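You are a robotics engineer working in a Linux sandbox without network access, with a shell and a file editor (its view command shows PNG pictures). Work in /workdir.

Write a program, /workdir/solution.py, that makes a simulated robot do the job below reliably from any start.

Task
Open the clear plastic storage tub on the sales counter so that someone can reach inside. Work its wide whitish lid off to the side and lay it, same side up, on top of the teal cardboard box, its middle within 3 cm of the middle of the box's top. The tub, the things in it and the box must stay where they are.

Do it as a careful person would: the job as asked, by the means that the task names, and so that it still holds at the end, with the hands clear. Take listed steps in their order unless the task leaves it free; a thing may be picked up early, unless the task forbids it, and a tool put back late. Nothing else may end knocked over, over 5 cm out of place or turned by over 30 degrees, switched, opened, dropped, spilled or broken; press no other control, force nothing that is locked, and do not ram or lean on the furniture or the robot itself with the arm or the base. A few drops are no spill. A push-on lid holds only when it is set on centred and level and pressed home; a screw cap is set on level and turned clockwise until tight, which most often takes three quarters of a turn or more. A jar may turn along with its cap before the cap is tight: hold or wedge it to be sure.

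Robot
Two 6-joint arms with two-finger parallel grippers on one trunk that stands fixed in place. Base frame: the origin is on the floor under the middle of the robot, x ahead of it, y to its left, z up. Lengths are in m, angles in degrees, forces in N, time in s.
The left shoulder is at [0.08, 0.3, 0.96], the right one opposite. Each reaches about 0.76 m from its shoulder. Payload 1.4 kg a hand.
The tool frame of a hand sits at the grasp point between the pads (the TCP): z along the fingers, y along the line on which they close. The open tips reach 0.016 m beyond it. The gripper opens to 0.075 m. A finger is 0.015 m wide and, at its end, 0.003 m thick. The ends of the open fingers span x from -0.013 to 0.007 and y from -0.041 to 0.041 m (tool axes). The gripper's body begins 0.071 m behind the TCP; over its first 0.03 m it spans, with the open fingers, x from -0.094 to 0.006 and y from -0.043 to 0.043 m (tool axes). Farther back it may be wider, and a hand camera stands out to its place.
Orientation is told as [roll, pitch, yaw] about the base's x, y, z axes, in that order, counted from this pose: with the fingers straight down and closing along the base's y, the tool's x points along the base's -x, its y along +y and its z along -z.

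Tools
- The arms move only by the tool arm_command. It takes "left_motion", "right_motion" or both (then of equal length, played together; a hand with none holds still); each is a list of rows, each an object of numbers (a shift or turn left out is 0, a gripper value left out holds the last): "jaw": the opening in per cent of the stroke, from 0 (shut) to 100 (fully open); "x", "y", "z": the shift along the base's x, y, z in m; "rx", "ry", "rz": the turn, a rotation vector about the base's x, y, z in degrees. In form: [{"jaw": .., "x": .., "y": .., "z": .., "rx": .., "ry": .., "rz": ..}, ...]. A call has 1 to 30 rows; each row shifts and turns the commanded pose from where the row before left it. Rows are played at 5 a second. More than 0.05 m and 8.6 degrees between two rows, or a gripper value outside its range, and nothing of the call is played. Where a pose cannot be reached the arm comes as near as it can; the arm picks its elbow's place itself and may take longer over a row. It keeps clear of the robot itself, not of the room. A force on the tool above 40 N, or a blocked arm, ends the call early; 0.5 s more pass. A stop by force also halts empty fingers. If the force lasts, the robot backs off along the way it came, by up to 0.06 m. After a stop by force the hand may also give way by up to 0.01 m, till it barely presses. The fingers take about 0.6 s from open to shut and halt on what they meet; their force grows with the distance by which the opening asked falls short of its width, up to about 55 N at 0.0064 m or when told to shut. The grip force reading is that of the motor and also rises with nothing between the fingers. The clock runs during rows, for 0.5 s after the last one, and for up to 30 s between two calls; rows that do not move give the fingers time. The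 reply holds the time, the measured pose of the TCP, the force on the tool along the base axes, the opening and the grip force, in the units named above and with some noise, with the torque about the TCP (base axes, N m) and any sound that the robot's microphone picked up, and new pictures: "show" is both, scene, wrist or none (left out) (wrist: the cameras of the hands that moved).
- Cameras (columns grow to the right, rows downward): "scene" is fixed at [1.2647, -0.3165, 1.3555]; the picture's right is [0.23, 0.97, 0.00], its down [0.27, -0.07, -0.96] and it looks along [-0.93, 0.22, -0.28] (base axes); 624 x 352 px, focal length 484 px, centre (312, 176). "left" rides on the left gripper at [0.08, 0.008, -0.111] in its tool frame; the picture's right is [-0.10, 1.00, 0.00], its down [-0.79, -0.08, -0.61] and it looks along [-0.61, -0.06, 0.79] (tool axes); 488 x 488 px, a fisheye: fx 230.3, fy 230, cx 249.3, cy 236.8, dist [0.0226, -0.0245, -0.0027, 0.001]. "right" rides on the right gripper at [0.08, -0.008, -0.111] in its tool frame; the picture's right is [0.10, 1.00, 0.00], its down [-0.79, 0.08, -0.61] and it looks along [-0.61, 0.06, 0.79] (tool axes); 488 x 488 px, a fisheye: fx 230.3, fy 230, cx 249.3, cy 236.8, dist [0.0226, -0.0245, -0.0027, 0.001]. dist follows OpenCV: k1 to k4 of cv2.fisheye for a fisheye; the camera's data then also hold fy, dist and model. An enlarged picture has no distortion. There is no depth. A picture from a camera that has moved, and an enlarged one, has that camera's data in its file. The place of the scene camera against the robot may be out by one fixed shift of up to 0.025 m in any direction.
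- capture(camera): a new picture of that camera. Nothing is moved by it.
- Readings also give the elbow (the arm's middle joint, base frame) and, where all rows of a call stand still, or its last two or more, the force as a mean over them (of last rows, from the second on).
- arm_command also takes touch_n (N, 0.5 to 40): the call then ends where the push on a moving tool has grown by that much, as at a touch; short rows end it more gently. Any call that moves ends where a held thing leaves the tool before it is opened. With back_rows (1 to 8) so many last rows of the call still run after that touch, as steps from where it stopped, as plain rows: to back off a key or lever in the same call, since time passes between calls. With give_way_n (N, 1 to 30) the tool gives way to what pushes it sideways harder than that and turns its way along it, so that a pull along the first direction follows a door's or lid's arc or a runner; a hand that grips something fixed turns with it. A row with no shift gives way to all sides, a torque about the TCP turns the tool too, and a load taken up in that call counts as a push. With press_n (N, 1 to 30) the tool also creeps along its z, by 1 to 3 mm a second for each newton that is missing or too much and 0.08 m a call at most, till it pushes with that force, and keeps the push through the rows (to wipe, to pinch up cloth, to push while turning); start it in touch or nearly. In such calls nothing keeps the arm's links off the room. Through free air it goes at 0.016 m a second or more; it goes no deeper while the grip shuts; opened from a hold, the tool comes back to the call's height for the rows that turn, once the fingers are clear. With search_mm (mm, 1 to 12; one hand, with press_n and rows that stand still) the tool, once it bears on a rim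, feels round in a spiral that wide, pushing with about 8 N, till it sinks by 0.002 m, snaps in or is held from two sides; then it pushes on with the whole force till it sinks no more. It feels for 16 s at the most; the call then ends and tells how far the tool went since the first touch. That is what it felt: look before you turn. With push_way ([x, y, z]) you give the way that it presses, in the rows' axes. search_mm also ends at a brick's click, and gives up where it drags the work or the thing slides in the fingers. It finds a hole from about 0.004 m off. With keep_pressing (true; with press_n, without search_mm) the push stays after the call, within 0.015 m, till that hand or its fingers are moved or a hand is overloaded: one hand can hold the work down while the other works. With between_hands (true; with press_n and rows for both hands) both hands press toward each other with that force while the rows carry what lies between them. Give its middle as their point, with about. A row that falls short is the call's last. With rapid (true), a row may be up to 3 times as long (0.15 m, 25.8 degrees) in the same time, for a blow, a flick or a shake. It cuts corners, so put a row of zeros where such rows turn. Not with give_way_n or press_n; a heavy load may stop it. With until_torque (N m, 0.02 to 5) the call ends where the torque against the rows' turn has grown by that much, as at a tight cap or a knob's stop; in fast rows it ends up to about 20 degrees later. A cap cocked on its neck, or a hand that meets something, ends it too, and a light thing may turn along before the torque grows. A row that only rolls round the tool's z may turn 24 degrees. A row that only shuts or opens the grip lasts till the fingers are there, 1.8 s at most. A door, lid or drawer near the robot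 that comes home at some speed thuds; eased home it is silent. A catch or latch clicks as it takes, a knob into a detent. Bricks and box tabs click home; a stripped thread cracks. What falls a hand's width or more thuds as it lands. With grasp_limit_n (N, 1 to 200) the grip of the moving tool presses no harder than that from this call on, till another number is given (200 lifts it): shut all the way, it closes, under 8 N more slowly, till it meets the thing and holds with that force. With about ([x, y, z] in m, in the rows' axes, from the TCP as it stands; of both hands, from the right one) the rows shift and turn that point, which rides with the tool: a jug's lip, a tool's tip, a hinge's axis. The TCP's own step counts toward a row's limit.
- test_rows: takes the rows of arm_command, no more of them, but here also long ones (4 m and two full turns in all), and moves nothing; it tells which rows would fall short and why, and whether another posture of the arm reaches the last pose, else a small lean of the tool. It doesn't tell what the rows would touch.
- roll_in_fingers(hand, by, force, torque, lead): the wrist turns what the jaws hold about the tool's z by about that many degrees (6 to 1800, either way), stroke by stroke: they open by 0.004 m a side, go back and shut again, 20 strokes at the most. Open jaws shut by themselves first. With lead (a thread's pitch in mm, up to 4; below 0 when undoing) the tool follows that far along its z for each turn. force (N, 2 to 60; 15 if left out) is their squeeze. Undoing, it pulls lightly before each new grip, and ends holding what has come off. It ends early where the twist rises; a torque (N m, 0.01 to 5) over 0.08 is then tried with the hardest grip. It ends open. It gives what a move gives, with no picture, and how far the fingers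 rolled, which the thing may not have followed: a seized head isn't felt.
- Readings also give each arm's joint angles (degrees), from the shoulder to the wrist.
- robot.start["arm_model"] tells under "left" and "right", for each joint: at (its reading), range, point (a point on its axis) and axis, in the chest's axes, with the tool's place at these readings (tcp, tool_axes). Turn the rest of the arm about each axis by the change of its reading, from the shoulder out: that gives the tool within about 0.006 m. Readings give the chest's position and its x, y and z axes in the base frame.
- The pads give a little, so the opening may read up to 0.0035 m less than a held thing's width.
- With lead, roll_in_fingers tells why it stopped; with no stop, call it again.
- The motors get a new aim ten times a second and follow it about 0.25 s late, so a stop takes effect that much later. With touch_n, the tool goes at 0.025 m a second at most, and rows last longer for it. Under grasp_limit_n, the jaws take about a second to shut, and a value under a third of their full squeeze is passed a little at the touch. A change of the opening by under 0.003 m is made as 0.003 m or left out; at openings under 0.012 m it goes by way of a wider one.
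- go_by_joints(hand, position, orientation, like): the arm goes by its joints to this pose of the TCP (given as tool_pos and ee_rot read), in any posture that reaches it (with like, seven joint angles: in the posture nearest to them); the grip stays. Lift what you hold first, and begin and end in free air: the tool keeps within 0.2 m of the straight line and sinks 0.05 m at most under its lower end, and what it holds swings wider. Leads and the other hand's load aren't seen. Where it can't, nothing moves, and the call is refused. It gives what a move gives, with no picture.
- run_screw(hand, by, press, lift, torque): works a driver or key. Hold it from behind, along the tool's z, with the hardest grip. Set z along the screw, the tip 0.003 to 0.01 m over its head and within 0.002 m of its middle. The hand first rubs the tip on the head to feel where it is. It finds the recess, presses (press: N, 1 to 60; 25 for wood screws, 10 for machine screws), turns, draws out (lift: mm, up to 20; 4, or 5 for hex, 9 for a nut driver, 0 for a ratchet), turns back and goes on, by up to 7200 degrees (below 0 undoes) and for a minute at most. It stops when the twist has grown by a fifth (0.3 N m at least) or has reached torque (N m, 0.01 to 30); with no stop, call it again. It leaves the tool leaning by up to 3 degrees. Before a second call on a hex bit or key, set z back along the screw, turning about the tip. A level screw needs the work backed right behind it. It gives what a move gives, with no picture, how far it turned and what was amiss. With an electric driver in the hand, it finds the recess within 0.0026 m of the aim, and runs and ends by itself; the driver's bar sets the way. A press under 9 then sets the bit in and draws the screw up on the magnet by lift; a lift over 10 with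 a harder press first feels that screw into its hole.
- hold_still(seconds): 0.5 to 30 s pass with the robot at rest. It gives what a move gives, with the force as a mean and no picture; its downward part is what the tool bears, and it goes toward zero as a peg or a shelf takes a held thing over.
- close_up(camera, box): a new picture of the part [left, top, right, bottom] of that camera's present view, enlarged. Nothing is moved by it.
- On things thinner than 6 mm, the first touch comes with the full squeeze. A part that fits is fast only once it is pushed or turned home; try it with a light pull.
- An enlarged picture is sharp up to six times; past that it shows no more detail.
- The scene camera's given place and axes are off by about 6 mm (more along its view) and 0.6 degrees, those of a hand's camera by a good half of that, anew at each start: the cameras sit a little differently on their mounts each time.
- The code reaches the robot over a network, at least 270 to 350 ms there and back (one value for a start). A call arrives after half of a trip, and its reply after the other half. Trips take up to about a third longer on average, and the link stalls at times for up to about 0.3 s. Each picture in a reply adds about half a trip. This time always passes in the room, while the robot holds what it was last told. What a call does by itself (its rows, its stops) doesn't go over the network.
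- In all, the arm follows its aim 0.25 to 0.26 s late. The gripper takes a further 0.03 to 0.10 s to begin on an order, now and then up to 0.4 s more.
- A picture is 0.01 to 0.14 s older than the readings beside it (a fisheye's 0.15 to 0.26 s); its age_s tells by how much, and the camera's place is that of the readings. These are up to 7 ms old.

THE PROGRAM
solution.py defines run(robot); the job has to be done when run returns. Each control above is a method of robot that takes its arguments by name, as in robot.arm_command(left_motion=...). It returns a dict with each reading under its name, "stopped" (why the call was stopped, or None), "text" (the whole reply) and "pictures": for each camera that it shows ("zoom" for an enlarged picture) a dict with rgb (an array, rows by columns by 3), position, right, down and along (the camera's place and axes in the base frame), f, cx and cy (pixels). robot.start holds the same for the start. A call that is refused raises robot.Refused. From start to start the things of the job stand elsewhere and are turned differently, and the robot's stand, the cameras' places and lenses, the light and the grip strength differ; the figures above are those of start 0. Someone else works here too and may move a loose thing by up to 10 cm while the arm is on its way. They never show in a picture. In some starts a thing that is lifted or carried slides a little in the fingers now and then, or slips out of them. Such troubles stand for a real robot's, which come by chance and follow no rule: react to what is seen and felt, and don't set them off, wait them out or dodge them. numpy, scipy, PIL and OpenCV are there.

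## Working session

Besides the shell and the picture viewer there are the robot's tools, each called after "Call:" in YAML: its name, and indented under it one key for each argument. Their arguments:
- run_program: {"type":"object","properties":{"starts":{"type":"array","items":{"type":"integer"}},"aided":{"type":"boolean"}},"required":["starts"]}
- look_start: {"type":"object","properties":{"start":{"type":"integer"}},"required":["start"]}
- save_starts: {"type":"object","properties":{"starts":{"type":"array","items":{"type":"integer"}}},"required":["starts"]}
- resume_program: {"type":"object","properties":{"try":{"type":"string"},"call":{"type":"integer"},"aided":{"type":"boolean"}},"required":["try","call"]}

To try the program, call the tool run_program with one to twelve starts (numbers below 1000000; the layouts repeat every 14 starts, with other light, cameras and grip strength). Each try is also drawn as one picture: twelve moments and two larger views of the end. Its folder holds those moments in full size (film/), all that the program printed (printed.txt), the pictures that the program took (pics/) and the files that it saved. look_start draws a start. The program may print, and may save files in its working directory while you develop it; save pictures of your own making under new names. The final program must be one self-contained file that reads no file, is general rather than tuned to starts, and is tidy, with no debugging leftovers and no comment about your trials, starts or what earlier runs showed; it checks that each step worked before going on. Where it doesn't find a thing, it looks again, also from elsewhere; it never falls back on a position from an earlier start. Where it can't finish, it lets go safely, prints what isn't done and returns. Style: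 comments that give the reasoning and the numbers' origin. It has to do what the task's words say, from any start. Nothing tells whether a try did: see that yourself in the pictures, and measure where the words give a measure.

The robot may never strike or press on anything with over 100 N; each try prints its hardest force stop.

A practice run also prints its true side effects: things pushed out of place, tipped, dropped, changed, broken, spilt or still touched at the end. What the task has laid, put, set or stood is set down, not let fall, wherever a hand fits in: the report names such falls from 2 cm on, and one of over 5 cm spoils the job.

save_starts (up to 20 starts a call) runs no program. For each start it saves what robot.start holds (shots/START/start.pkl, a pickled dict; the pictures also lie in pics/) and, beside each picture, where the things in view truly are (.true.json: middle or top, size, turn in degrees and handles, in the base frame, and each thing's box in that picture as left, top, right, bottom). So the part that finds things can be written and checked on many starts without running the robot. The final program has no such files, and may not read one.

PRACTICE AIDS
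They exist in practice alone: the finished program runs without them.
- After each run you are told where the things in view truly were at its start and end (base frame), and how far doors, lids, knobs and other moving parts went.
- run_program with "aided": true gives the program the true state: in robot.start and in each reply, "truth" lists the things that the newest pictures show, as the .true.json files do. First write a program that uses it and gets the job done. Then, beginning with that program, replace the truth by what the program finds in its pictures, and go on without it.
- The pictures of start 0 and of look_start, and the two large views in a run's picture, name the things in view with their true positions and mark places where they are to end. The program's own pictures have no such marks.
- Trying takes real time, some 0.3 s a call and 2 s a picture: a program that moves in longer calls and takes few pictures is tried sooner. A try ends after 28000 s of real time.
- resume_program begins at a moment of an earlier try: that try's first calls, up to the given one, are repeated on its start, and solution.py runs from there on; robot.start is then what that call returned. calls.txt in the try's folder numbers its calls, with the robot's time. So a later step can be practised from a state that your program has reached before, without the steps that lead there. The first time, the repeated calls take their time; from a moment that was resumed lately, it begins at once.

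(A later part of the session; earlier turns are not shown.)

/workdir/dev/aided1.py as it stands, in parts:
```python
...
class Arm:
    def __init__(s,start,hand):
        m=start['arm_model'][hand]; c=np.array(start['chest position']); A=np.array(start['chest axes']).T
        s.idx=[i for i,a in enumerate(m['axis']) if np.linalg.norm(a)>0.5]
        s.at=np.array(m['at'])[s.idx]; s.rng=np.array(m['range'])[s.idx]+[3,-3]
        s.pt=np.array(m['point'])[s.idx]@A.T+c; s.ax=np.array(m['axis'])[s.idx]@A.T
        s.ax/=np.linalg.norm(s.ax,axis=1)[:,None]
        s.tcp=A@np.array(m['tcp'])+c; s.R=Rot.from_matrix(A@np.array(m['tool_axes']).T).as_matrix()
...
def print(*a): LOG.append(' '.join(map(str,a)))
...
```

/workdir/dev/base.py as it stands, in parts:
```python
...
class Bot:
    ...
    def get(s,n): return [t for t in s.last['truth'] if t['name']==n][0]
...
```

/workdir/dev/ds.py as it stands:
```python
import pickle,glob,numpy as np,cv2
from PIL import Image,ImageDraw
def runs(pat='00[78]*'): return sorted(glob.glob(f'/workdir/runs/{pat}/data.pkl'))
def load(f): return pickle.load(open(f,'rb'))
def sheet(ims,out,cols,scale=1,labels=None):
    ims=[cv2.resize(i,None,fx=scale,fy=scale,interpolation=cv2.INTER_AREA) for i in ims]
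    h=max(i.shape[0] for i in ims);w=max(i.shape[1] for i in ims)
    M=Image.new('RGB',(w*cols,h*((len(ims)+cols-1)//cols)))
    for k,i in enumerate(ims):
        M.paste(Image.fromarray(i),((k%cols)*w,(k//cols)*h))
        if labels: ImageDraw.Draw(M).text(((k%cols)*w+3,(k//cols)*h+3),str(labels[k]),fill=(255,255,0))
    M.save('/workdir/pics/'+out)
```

View /workdir/pics/a.png

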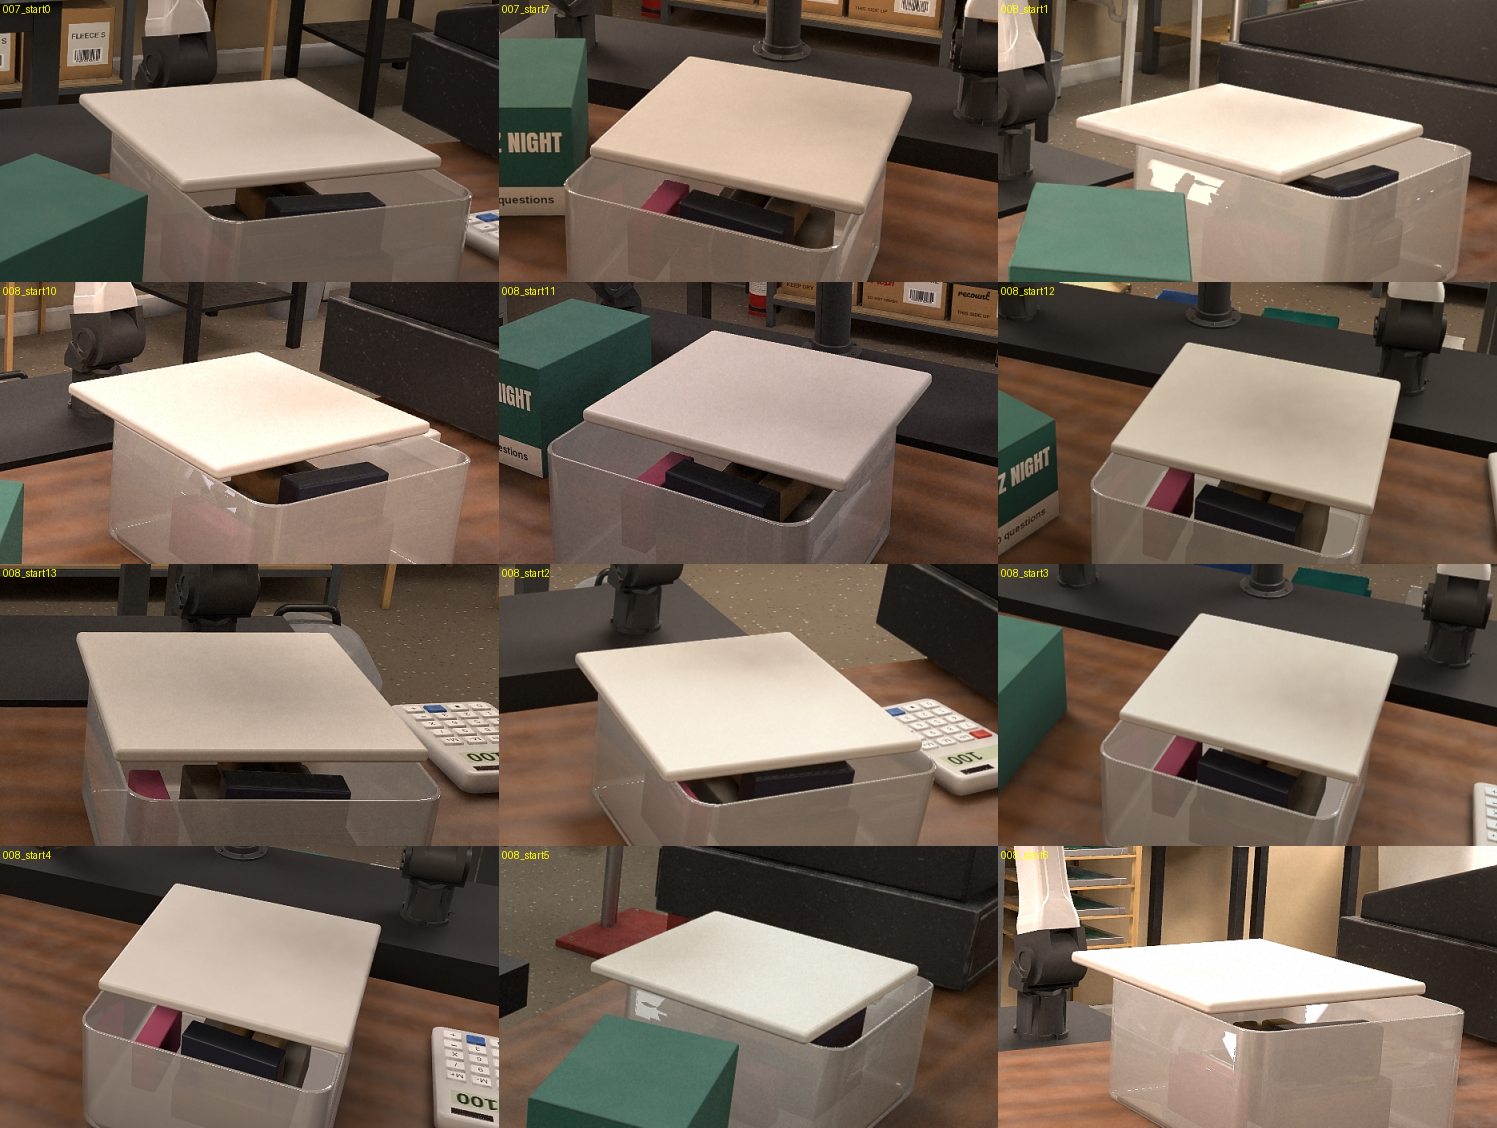

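View /workdir/pics/b.png

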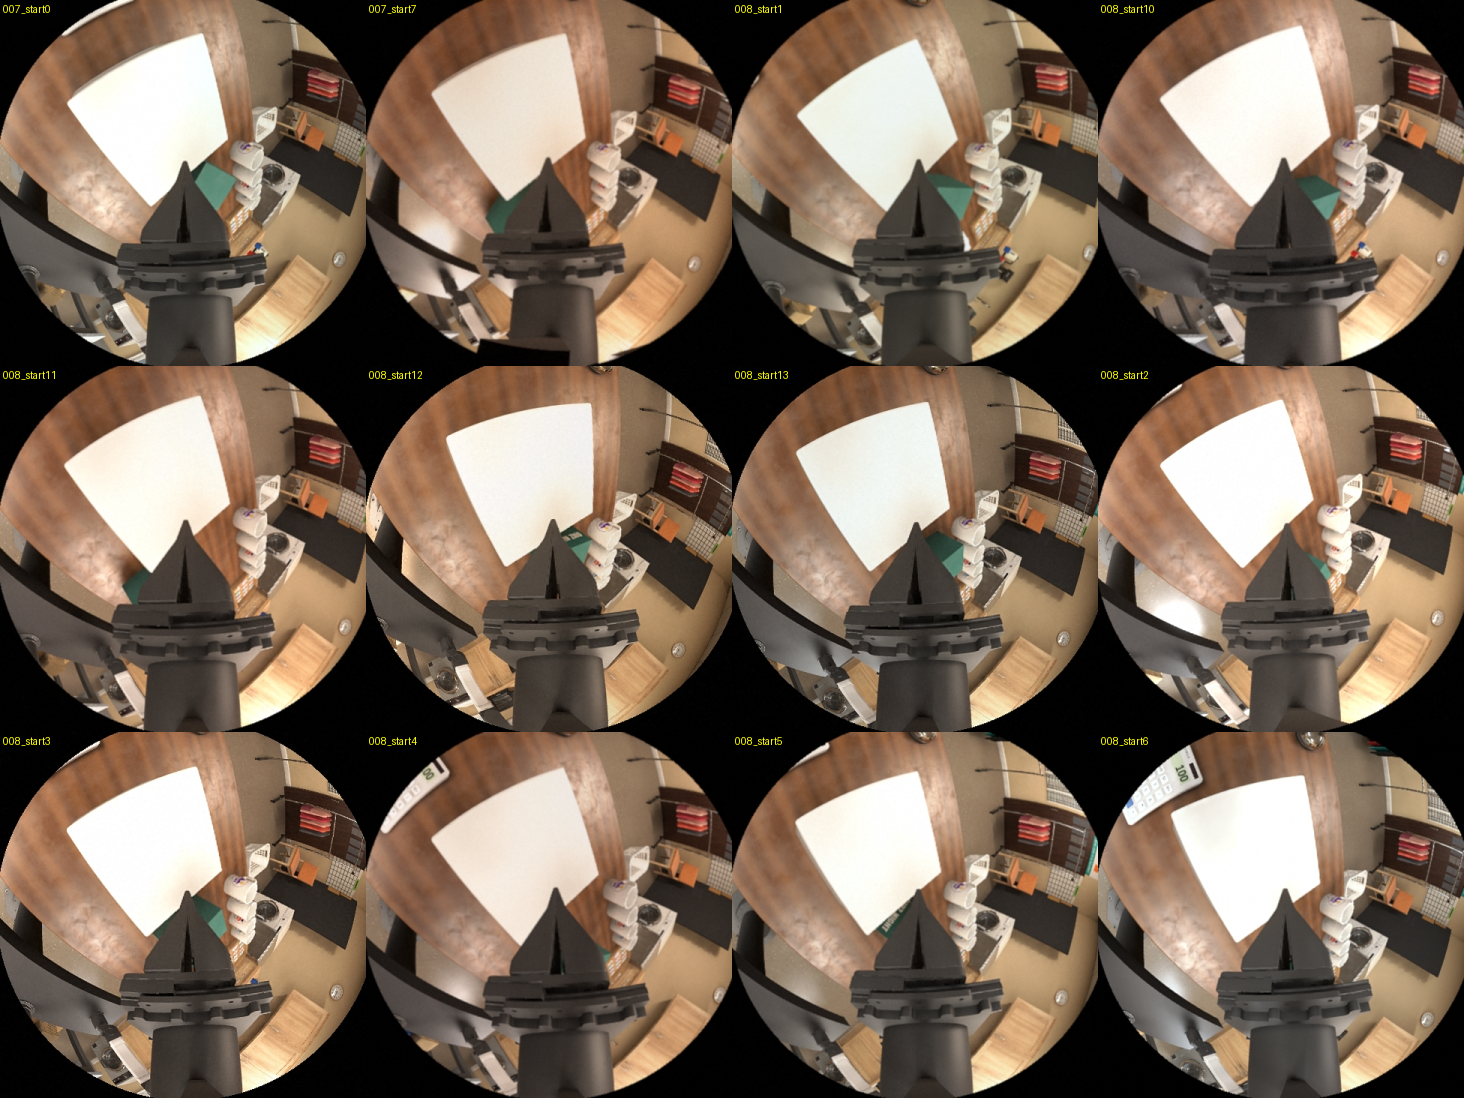

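View /workdir/pics/c.png

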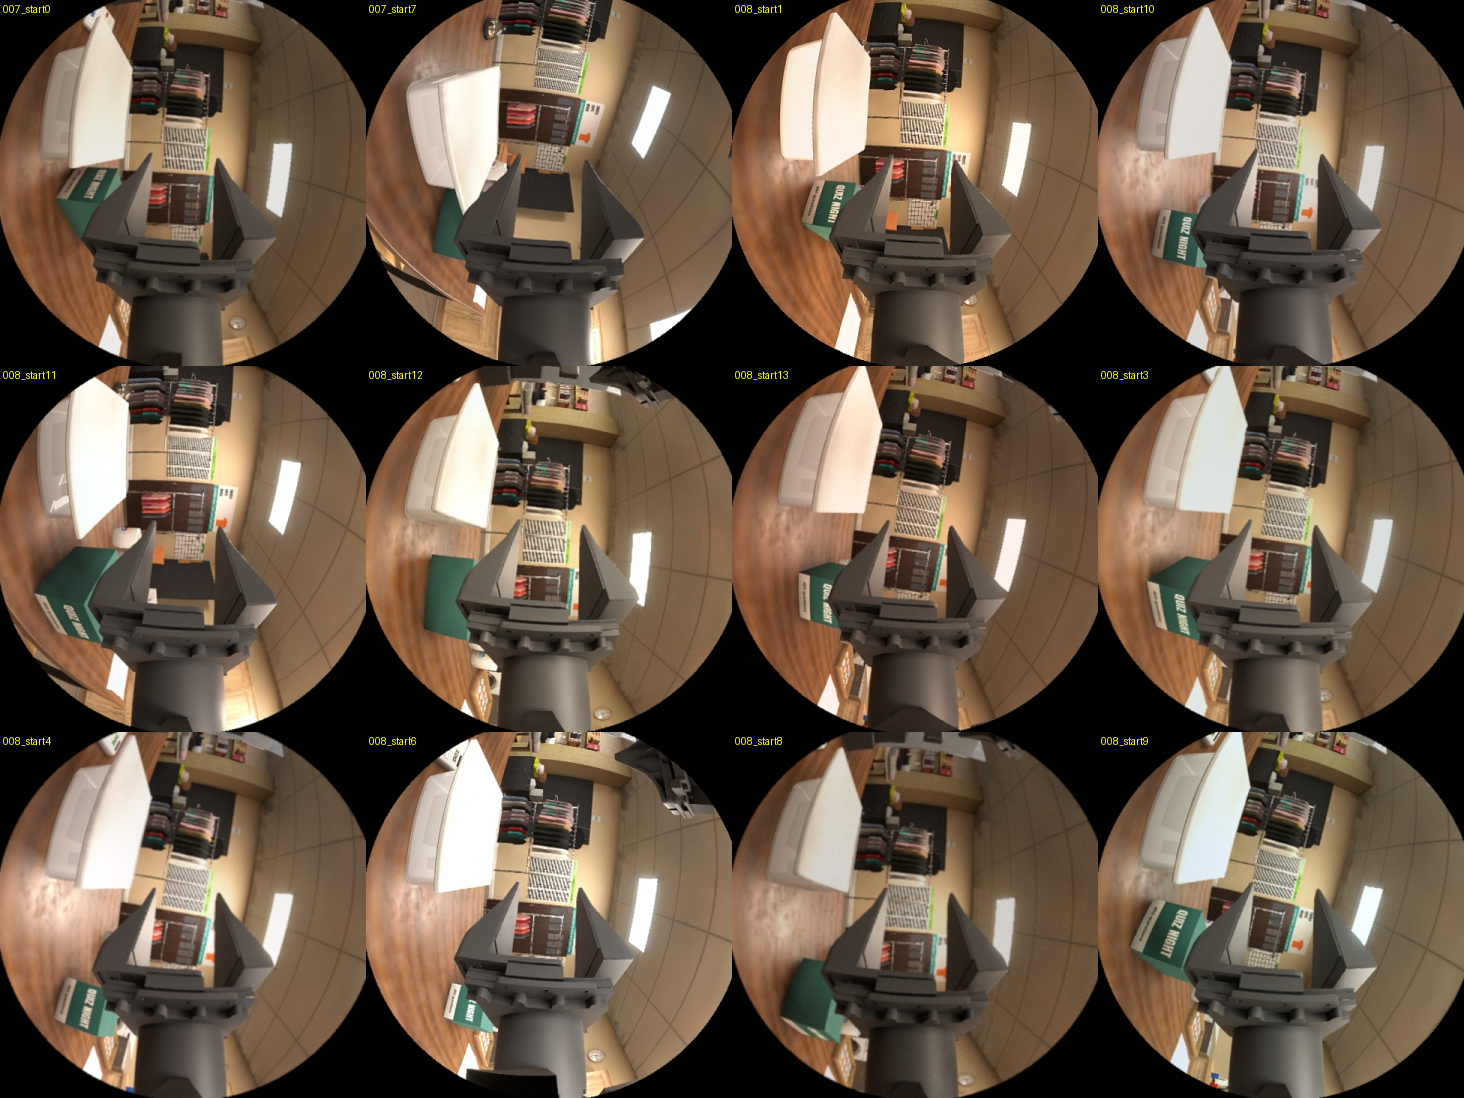

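View /workdir/pics/d.png

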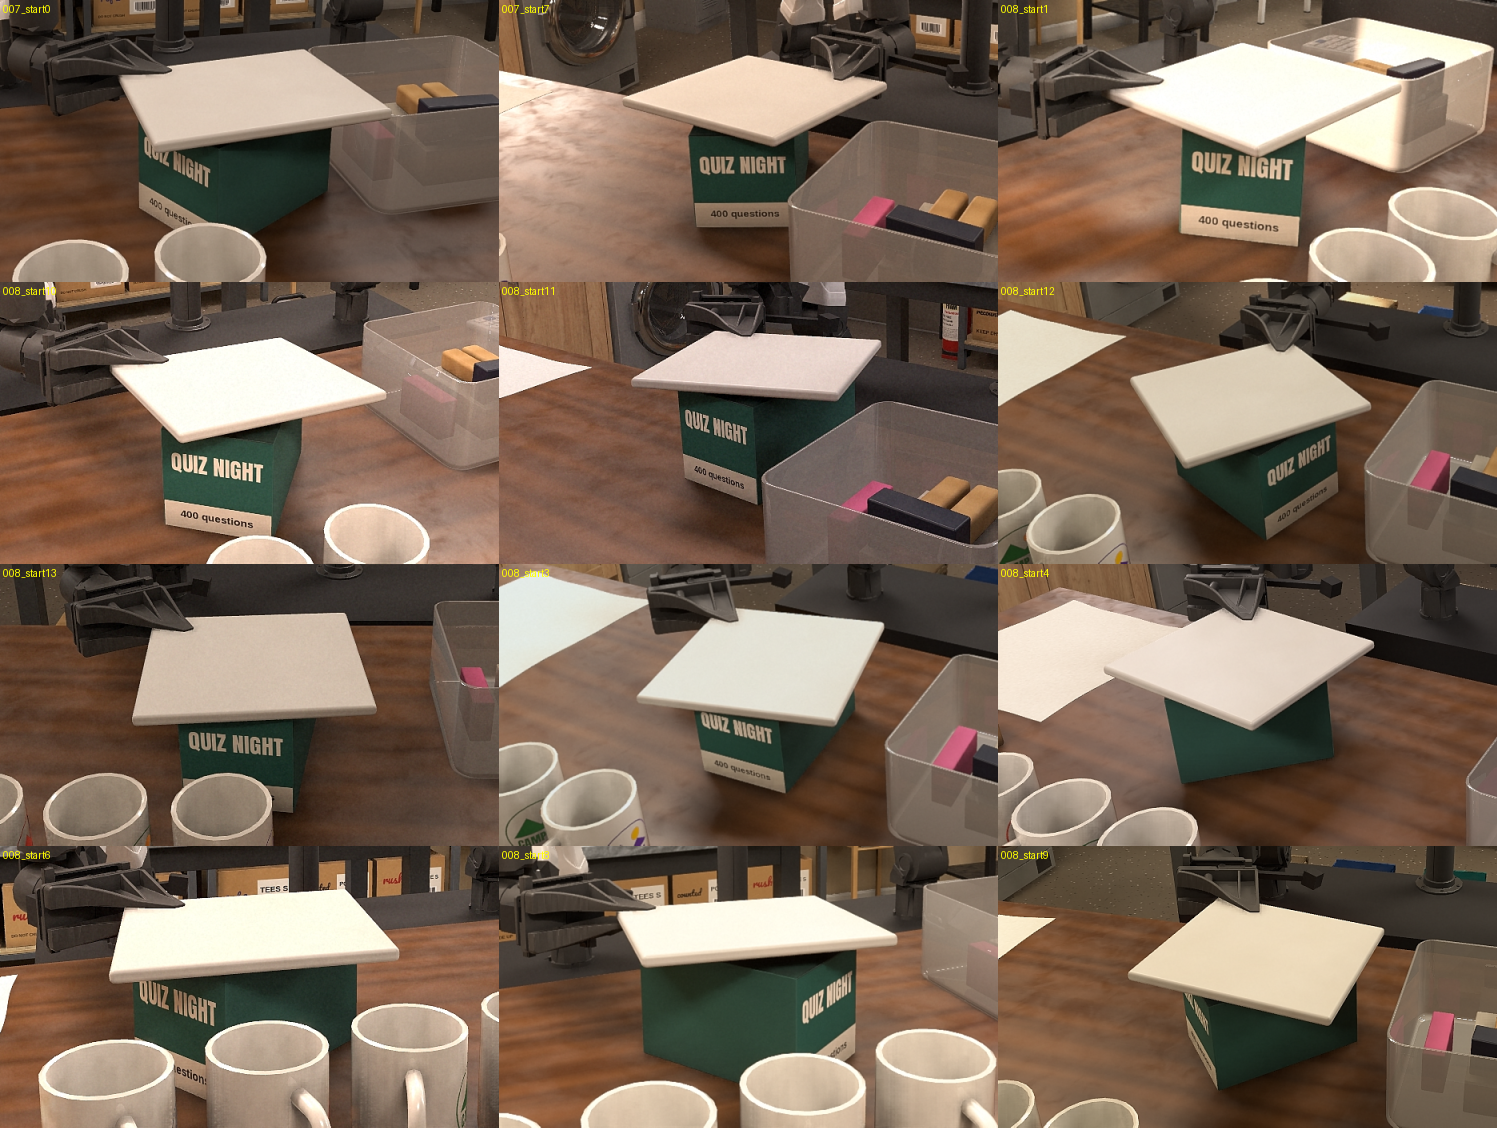

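```bash
cd /workdir/dev; cat > vis.py <<'E'
import cv2
import numpy as np
from scipy.spatial.transform import Rotation

UP = np.array([0.0, 0.0, 1.0])
def turn(v): return Rotation.from_rotvec(v, degrees=True).as_matrix()
def turn_of(m): return Rotation.from_matrix(m).as_rotvec(degrees=True)
def rz(a): return turn(np.multiply.outer(a, UP))
def heading(v): return float(np.degrees(np.arctan2(v[1], v[0])))
def wrap(a, period=360.0): return (a + period / 2) % period - period / 2
def unit(v): return v / (np.linalg.norm(v, axis=-1, keepdims=True) + 1e-12)

class View:
    def __init__(self, picture):
        self.rgb = cv2.GaussianBlur(np.asarray(picture["rgb"], np.float32), (0, 0), 0.7)
        self.eye = np.array(picture["position"], float)
        self.axes = np.array([picture[k] for k in ("right", "down", "along")], float)
        self.f = np.array([picture["f"], picture.get("fy", picture["f"])])
        self.middle = np.array([picture["cx"], picture["cy"]]) - PIX
        self.dist = picture["dist"] if picture.get("model") == "fisheye" else None
        self.size = np.array(self.rgb.shape[1::-1])
    def project(self, points):
        p = (points - self.eye) @ self.axes.T
        if self.dist is None:
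            return p[..., :2] / np.maximum(p[..., 2:], 1e-3) * self.f + self.middle
        r = np.linalg.norm(p[..., :2], axis=-1, keepdims=True) + 1e-9
        t = np.minimum(np.arctan2(r, p[..., 2:]), 1.5)
        return p[..., :2] / r * t * np.polyval([*self.dist[::-1], 1], t * t) * self.f + self.middle
    def shows(self, uv):
        inside = ((uv > 2) & (uv < self.size - 3)).all(-1)
        if self.dist is not None:
            inside &= np.linalg.norm(uv - self.middle, axis=-1) < 1.08 * self.f[0]
        return inside
    def colour(self, uv):
        flat = np.asarray(uv, np.float32).reshape(-1, 2)
        grid = np.resize(flat, (len(flat) // 1024 + 1, 1024, 2))
        out = cv2.remap(self.rgb, grid, None, cv2.INTER_LINEAR, borderMode=cv2.BORDER_REPLICATE)
        return out.reshape(-1, 3)[:len(flat)].reshape(*uv.shape[:-1], 3)
PIX=0.5

def white(rgb): return rgb.min(-1)
def teal(rgb):
    r, g, b = np.moveaxis(rgb, -1, 0)
    return np.clip(((g - r) / (g + r + 12) - 0.04) / 0.1, 0, 1) * (b < 1.25 * g + 4) * (b > 0.5 * g)

class Kind:
    def __init__(self, name, size, radius, period):
        self.name, self.size, self.radius, self.period = name, np.array(size), radius, period

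LID = Kind("lid", (0.206, 0.216, 0.011), 0.004, 180)
BOX = Kind("box", (0.11, 0.17, 0.11), 0.0005, 180)
TUB = Kind("tub", (0.2, 0.21, 0.11), 0.0, 180)

class Thing:
    def __init__(self, kind, middle, rot, score=0.0):
        self.kind, self.middle, self.rot, self.score = kind, np.array(middle, float), rot, score
    @property
    def yaw(self): return heading(self.rot[:, 0])
    @property
    def tilt(self): return float(np.degrees(np.arccos(min(1.0, self.rot[2, 2]))))
    def corners(self):
        signs = np.array([(i, j, k) for i in (-1, 1) for j in (-1, 1) for k in (-1, 1)])
        return self.middle + signs * self.kind.size / 2 @ self.rot.T
    def hides(self, eye, points):
        a, d = (eye - self.middle) @ self.rot, (points - eye) @ self.rot + 1e-12
        half = self.kind.size / 2 + 0.004
        t = np.sort([(-half - a) / d, (half - a) / d], axis=0)
        near, far = t[0].max(-1), t[1].min(-1)
        return (near < far) & (near < 1) & (far > 0)

E3=np.eye(3)
EDGES = np.array([(E3[k], i * E3[(k + 1) % 3], j * E3[(k + 2) % 3]) for k in range(3) for i in (-1, 1) for j in (-1, 1)])

def edge_points(kind, spacing):
    half = kind.size / 2 - kind.radius
    points, edges = [], []
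    for edge in EDGES:
        length = 2 * half @ edge[0]
        count = int(length / spacing)
        for t in (np.arange(count) + 0.5) / max(count, 1) - 0.5:
            p = (edge[1] + edge[2]) * half + 0.94 * t * length * edge[0]
            if kind is BOX and p[2] < -0.025 and (edge[0][2] or edge[0][0]):
                continue
            points.append(p); edges.append(edge)
    return np.array(points), np.array(edges)

def sight(kind, points, edges, eye):
    """eye in the thing's frame (…,3)"""
    ray = eye[..., None, :] - points
    a, b = (ray * edges[:, 1]).sum(-1), (ray * edges[:, 2]).sum(-1)
    outline, crease = (a > 0) != (b > 0), (a > 0) & (b > 0)
    out = unit(np.abs(b)[..., None] * edges[:, 1] + np.abs(a)[..., None] * edges[:, 2])
    return outline, crease, out

def contrast(kind, inner, outer):
    if kind is BOX:
        return teal(inner) - teal(outer)
    return np.clip((white(inner) - white(outer)) / (white(inner) + 20) / 0.3, -1, 1)

def search(view, kind, middles, rots, reach=0.007, count=4, hidden=()):
    ring = np.array([(0, 0, 0)] + [(np.cos(a), np.sin(a), 0) for a in np.arange(8) * np.pi / 4])
    top = ring * 0.75 * kind.size[0] / 2 + UP * kind.size[2] / 2
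    uv = view.project(middles[:, None] + top)
    rgb = view.colour(uv)
    if kind is BOX:
        fill = teal(rgb).mean(1)
    else:
        w = white(rgb); mid = np.median(w, axis=1, keepdims=True)
        fill = ((np.abs(w - mid) < 0.15 * mid) & (w > 85) & (w > 0.62 * rgb.max(-1))).mean(1)
    keep = np.flatnonzero((fill > 0.75) & view.shows(uv[:, 0]))
    if not len(keep): return []
    points, edges = edge_points(kind, 0.035)
    found = []
    m = middles[keep]
    for rot in rots:
        outline, crease, out = sight(kind, points, edges, (view.eye - m) @ rot)
        i, j = np.nonzero(outline)
        p, n = m[i] + (points[j] + kind.radius * out[i, j]) @ rot.T, out[i, j] @ rot.T
        a, b = view.project(p - reach * n), view.project(p + reach * n)
        c = contrast(kind, view.colour(a), view.colour(b)) * view.shows(b)
        found.append(np.bincount(i, c, len(m)) / np.bincount(i, minlength=len(m)) * fill[keep])
    found = np.array(found)
    best = []
    for k in np.argsort(-found, axis=None)[:3000]:
        r, i = np.unravel_index(k, found.shape)
        if all(np.linalg.norm(m[i] - t.middle) > 0.05 or np.linalg.norm(turn_of(rots[r] @ t.rot.T)) > 20 for t in best):
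            best.append(Thing(kind, m[i], rots[r], found[r, i]))
            if len(best) == count: break
    return best

def fit(view, guess, spread, start=0.012, hidden=(), dbg=None):
    kind = guess.kind
    points, edges = edge_points(kind, 0.008)
    x = np.zeros(6)
    weights = 1 / np.array(spread, float)
    steps = np.linspace(-1, 1, 41)
    for reach in np.geomspace(start, 0.003, 7):
        middle, rot = guess.middle + x[:3], turn(x[3:]) @ guess.rot
        outline, crease, out = sight(kind, points, edges, (view.eye - middle) @ rot)
        use = outline | crease if kind is BOX else outline
        p = middle + (points + kind.radius * out)[use] @ rot.T
        uv = view.project(p)
        along = unit(view.project(p + 0.002 * edges[use, 0] @ rot.T) - uv)
        across = np.c_[-along[:, 1], along[:, 0]]
        scale = ((view.project(p + 0.001 * out[use] @ rot.T) - uv) * across).sum(1) * 1000
        across *= np.where(scale < 0, -1, 1)[:, None]
        pixels = view.f[0] / np.linalg.norm(p - view.eye, axis=1)
        span = np.maximum(reach * pixels, 2.0)
        offsets = span[:, None] * steps
        line = uv[:, None] + offsets[..., None] * across[:, None]
        def band(shift):
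            return np.mean([view.colour(line + shift * across[:, None] + k * along[:, None]) for k in (-1.5, 0, 1.5)], axis=0)
        inner, outer = band(-0.8), band(0.8)
        if kind is BOX:
            a, b = teal(band(-2.5)), teal(band(2.5))
            strength = np.linalg.norm(inner - outer, axis=-1) / 30 * np.where(outline[use, None], np.clip(a - b, 0, 1), 2 * a * b)
        else:
            strength = (white(inner) - white(outer)) / (white(band(-3)) + 20) / 0.15
        seen = view.shows(uv)
        for thing in hidden:
            seen &= ~thing.hides(view.eye, p)
        liked = strength * np.exp(-0.5 * (steps / 0.8) ** 2)
        peak = (strength[:, 1:-1] >= strength[:, :-2]) & (strength[:, 1:-1] >= strength[:, 2:])
        k = np.argmax(liked[:, 1:-1] * peak, axis=1) + 1
        rows = np.arange(len(k))
        trust = np.clip(strength[rows, k], 0, 1) * peak[rows, k - 1] * seen
        miss = offsets[rows, k]
        moves = [np.tile(e, (len(p), 1)) for e in E3] + [np.cross(e, p - middle) * np.pi / 180 for e in E3]
        jac = np.array([((view.project(p + 1e-4 * d) - uv) * across).sum(1) * 1e4 for d in moves]).T
        dx = np.zeros(6)
        for soft in (0.6, 0.4, 0.3, 0.25):
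            w = trust / (1 + ((miss - jac @ dx) / (soft * span)) ** 2) ** 2 / NOISE ** 2
            info = jac.T @ (w[:, None] * jac) + np.diag(weights ** 2)
            dx = np.linalg.solve(info, jac.T @ (w * miss) - weights ** 2 * x)
        x += dx
    good = (trust > 0.2) & (np.abs(miss - jac @ dx) < np.maximum(1.0, 0.0015 * pixels))
    res=Thing(kind, guess.middle + x[:3], turn(x[3:]) @ guess.rot, good.sum() / max(seen.sum(), 0.6 * len(seen)))
    res.dbg=(line[rows,k],good,seen); res.rms=np.sqrt(np.mean((miss - jac @ dx)[good]**2)) if good.any() else 9
    return res
NOISE=2.0

def grid(low, high, step):
    axes = [np.arange(a, b + 1e-6, s) for a, b, s in zip(low, high, np.broadcast_to(step, 3))]
    return np.stack(np.meshgrid(*axes), -1).reshape(-1, 3)
E
cat > dbg.py <<'E'
from ds import *
import json
def draw(view,things,pic=None,col=(255,0,0)):
    from vis import EDGES
    im=np.ascontiguousarray((view.rgb if pic is None else pic).astype(np.uint8)).copy()
    for t in things:
        if t is None: continue
        for e in EDGES:
            P=t.middle+(((e[1]+e[2])+np.linspace(-1,1,12)[:,None]*e[0])*t.kind.size/2)@t.rot.T
            cv2.polylines(im,[np.clip(view.project(P)*16,-1e6,1e6).astype(np.int32)],False,col,1,cv2.LINE_AA,4)
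        if hasattr(t,'dbg'):
            for p,g,s in zip(*t.dbg):
                if s: cv2.circle(im,tuple(int(round(v)) for v in p),1,(0,255,0) if g else (0,80,255),-1)
    return im
NAMES={'lid':('storage tub lid',90),'box':('quiz game box',0),'tub':('clear storage tub',90)}
def true(kind,truth):
    from vis import Thing,rz
    n,d=NAMES[kind.name]
    for t in truth:
        if t['name']==n: return Thing(kind,t['centre'],rz(t['yaw']+d))
def shot(s):
    st=load(f'/workdir/shots/{s}/start.pkl'); tr=json.load(open(f'/workdir/shots/{s}/pics/000_scene.true.json'))['things']
    return st,tr
E
cat > t3.py <<'E'
from vis import *
from dbg import *
import time,sys
np.set_printoptions(precision=1,suppress=True,linewidth=200)
ims=[]
for s in range(int(sys.argv[1]),int(sys.argv[2])):
    st,tr=shot(s); v=View(st['pictures']['scene']); t0=time.time(); out=[];txt=''
    for kind,yaws in((LID,np.arange(-45,45,7.5)),(BOX,np.arange(0,180,10))):
        G=grid((0.3,-0.55,0.98),(0.8,0.55,1.09),0.012)-UP*kind.size[2]/2
        c=search(v,kind,G,rz(yaws))
        f=[fit(v,g,[0.05,0.05,0.05,0.5,0.5,10]) for g in c]
        b=max(f,key=lambda t:t.score); T=true(kind,tr); out.append(b)
        txt+=f' {kind.name} {(b.middle-T.middle)*1000} {wrap(b.yaw-T.yaw,180):.1f} '+' '.join(f'{g.score:.2f}>{h.score:.2f}{"*" if np.linalg.norm(h.middle-b.middle)>0.05 else ""}' for g,h in zip(c,f))
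    print(s,txt,f'{time.time()-t0:.1f}s'); ims.append(draw(v,out)[120:])
sheet(ims[:12],'a.png',2)
E
python3 t3.py 0 20
```

```text
0  lid [-38.6  29.9  -7.6] -1.2 1.00>1.00 1.00>1.00 0.84>1.00 0.82>0.93 box [-5.3  6.5  2.2] -1.1 0.92>0.93 0.75>0.93 0.72>0.93 0.70>0.93 0.6s
1  lid [-43.8  76.1 -13. ] 0.6 1.00>1.00 0.99>1.00 0.97>1.00 0.87>1.00 box [-10.5  17.1   0.7] 0.2 0.69>0.98 0.66>0.98 0.50>0.98 0.48>0.35* 0.4s
2  lid [-38.   21.  -22.8] 0.6 0.97>0.74 0.86>0.76 0.73>0.76 0.70>0.74 box [-0.3 -4.2 -6.6] -0.1 0.97>0.88 0.90>0.88 0.69>0.86 0.51>0.59 0.5s
3  lid [  31.3 -654.3  -14.1] -2.5 0.89>0.74* 0.84>0.74* 0.70>0.83* 0.67>0.87 box [-17.3   1.4  -3.5] 0.0 0.96>0.98 0.81>0.98 0.77>0.98 0.59>0.20 0.6s
4  lid [ -3.5 -12.7  14.2] 0.3 1.00>0.99 0.77>0.89* 0.75>0.99 0.74>1.00 box [ -6.5 -17.1   8.8] 1.3 0.92>1.00 0.80>1.00 0.63>0.23* 0.60>0.24* 0.6s
5  lid [-16.5  51.7  -6.5] -0.0 1.00>0.76 0.98>0.87 0.94>0.74 0.85>1.00 box [-4.5 16.9  2.4] -0.4 0.82>0.95 0.81>0.95 0.74>0.96 0.62>0.22* 0.6s
6  lid [-75.5  51.7  -6.3] -1.9 1.00>1.00 1.00>1.00 1.00>1.00 1.00>0.74 box [-8.8  4.2  8.2] 0.1 0.75>0.81 0.65>0.79 0.64>0.80 0.64>0.81 0.6s
7  lid [-67.3 -29.5 -29.3] -0.8 1.00>0.73* 0.99>0.72* 0.76>0.41* 0.75>0.76 box [-24.   -9.8  -7.9] -0.1 0.35>0.76 0.26>0.17* 0.24>0.77 0.21>0.32* 0.6s
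8  lid [-63.4  62.3  -2.5] 0.2 1.00>1.00 1.00>0.99* 1.00>1.00 0.98>0.99* box [-10.5  13.4   5.1] 0.6 0.90>0.82 0.74>0.82 0.73>0.77 0.69>0.39* 0.7s
9  lid [-21.2   9.9 -15.1] -0.1 0.89>0.74 0.75>0.76 0.64>0.74 0.56>0.50* box [10.2 13.8  1.2] -0.3 0.96>0.91 0.72>0.90 0.71>0.91 0.62>0.90 0.5s
10  lid [-13.2  15.7   0.4] 1.0 1.00>1.00 1.00>1.00 0.90>1.00 0.79>0.76* box [-4.4 -0.3  1. ] -0.0 0.84>0.92 0.71>0.92 0.67>0.91 0.66>0.37* 0.5s
11  lid [-32.6  -7.7  -1.6] -0.0 1.00>0.74 0.93>0.60* 0.77>0.74 0.72>0.62* box [-16.6  -3.8   1.6] -0.1 0.64>0.73 0.58>0.37* 0.56>0.73 0.54>0.76 0.5s
12  lid [  89.3 -623.3   -5. ] -1.7 1.00>0.74* 0.87>0.74* 0.75>0.78 0.74>0.76* box [ 4.7  5.4 -7.1] 0.7 1.00>0.99 0.90>0.99 0.67>0.31* 0.62>0.45 0.5s
13  lid [-23.2   4.6   3. ] 0.3 0.93>0.77 0.86>0.58 0.81>0.77 0.74>0.76* box [-11.    2.4   1.3] -0.4 0.86>0.91 0.78>0.92 0.74>0.91 0.63>0.91 0.5s
14  lid [-23.6  34.4 -12.8] 1.0 1.00>1.00 1.00>0.96 1.00>0.75 0.92>1.00 box [ 2.8 -5.3 -3.7] -0.0 0.93>0.91 0.92>0.90 0.76>0.90 0.72>0.92 0.5s
15  lid [-43.6  71.2 -13.4] 0.4 1.00>1.00 1.00>1.00 1.00>1.00 0.99>1.00 box [-4.4  2.   0.5] -0.1 1.00>0.98 0.96>0.97 0.78>0.97 0.65>0.97 0.6s
16  lid [-35.9  24.5  -5.4] -0.8 0.99>1.00 0.96>1.00 0.83>1.00 0.72>1.00 box [-4.6  5.6 10.9] -0.7 0.88>0.71 0.75>0.71 0.75>0.68 0.61>0.39* 0.4s
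17  lid [-6.1 -1.7 10.5] -0.0 0.99>0.76 0.96>0.76 0.81>0.73* 0.77>0.30* box [ 9.8 -1.7  6.1] -0.4 0.77>0.95 0.70>0.95 0.65>0.95 0.58>0.36 0.5s
18  lid [-69.4  33.1  -7.4] -0.5 1.00>0.99 1.00>1.00 0.94>1.00 0.77>1.00 box [-26.1   7.9   4.8] 0.4 0.93>0.91 0.90>0.93 0.73>0.92 0.69>0.91 0.6s
19  lid [15.9 39.8  6.8] -0.4 1.00>0.76 1.00>0.76 1.00>0.76 0.98>0.57* box [15.3 10.   5. ] -0.8 0.82>0.98 0.73>0.99 0.66>0.98 0.58>0.30* 0.6s
```

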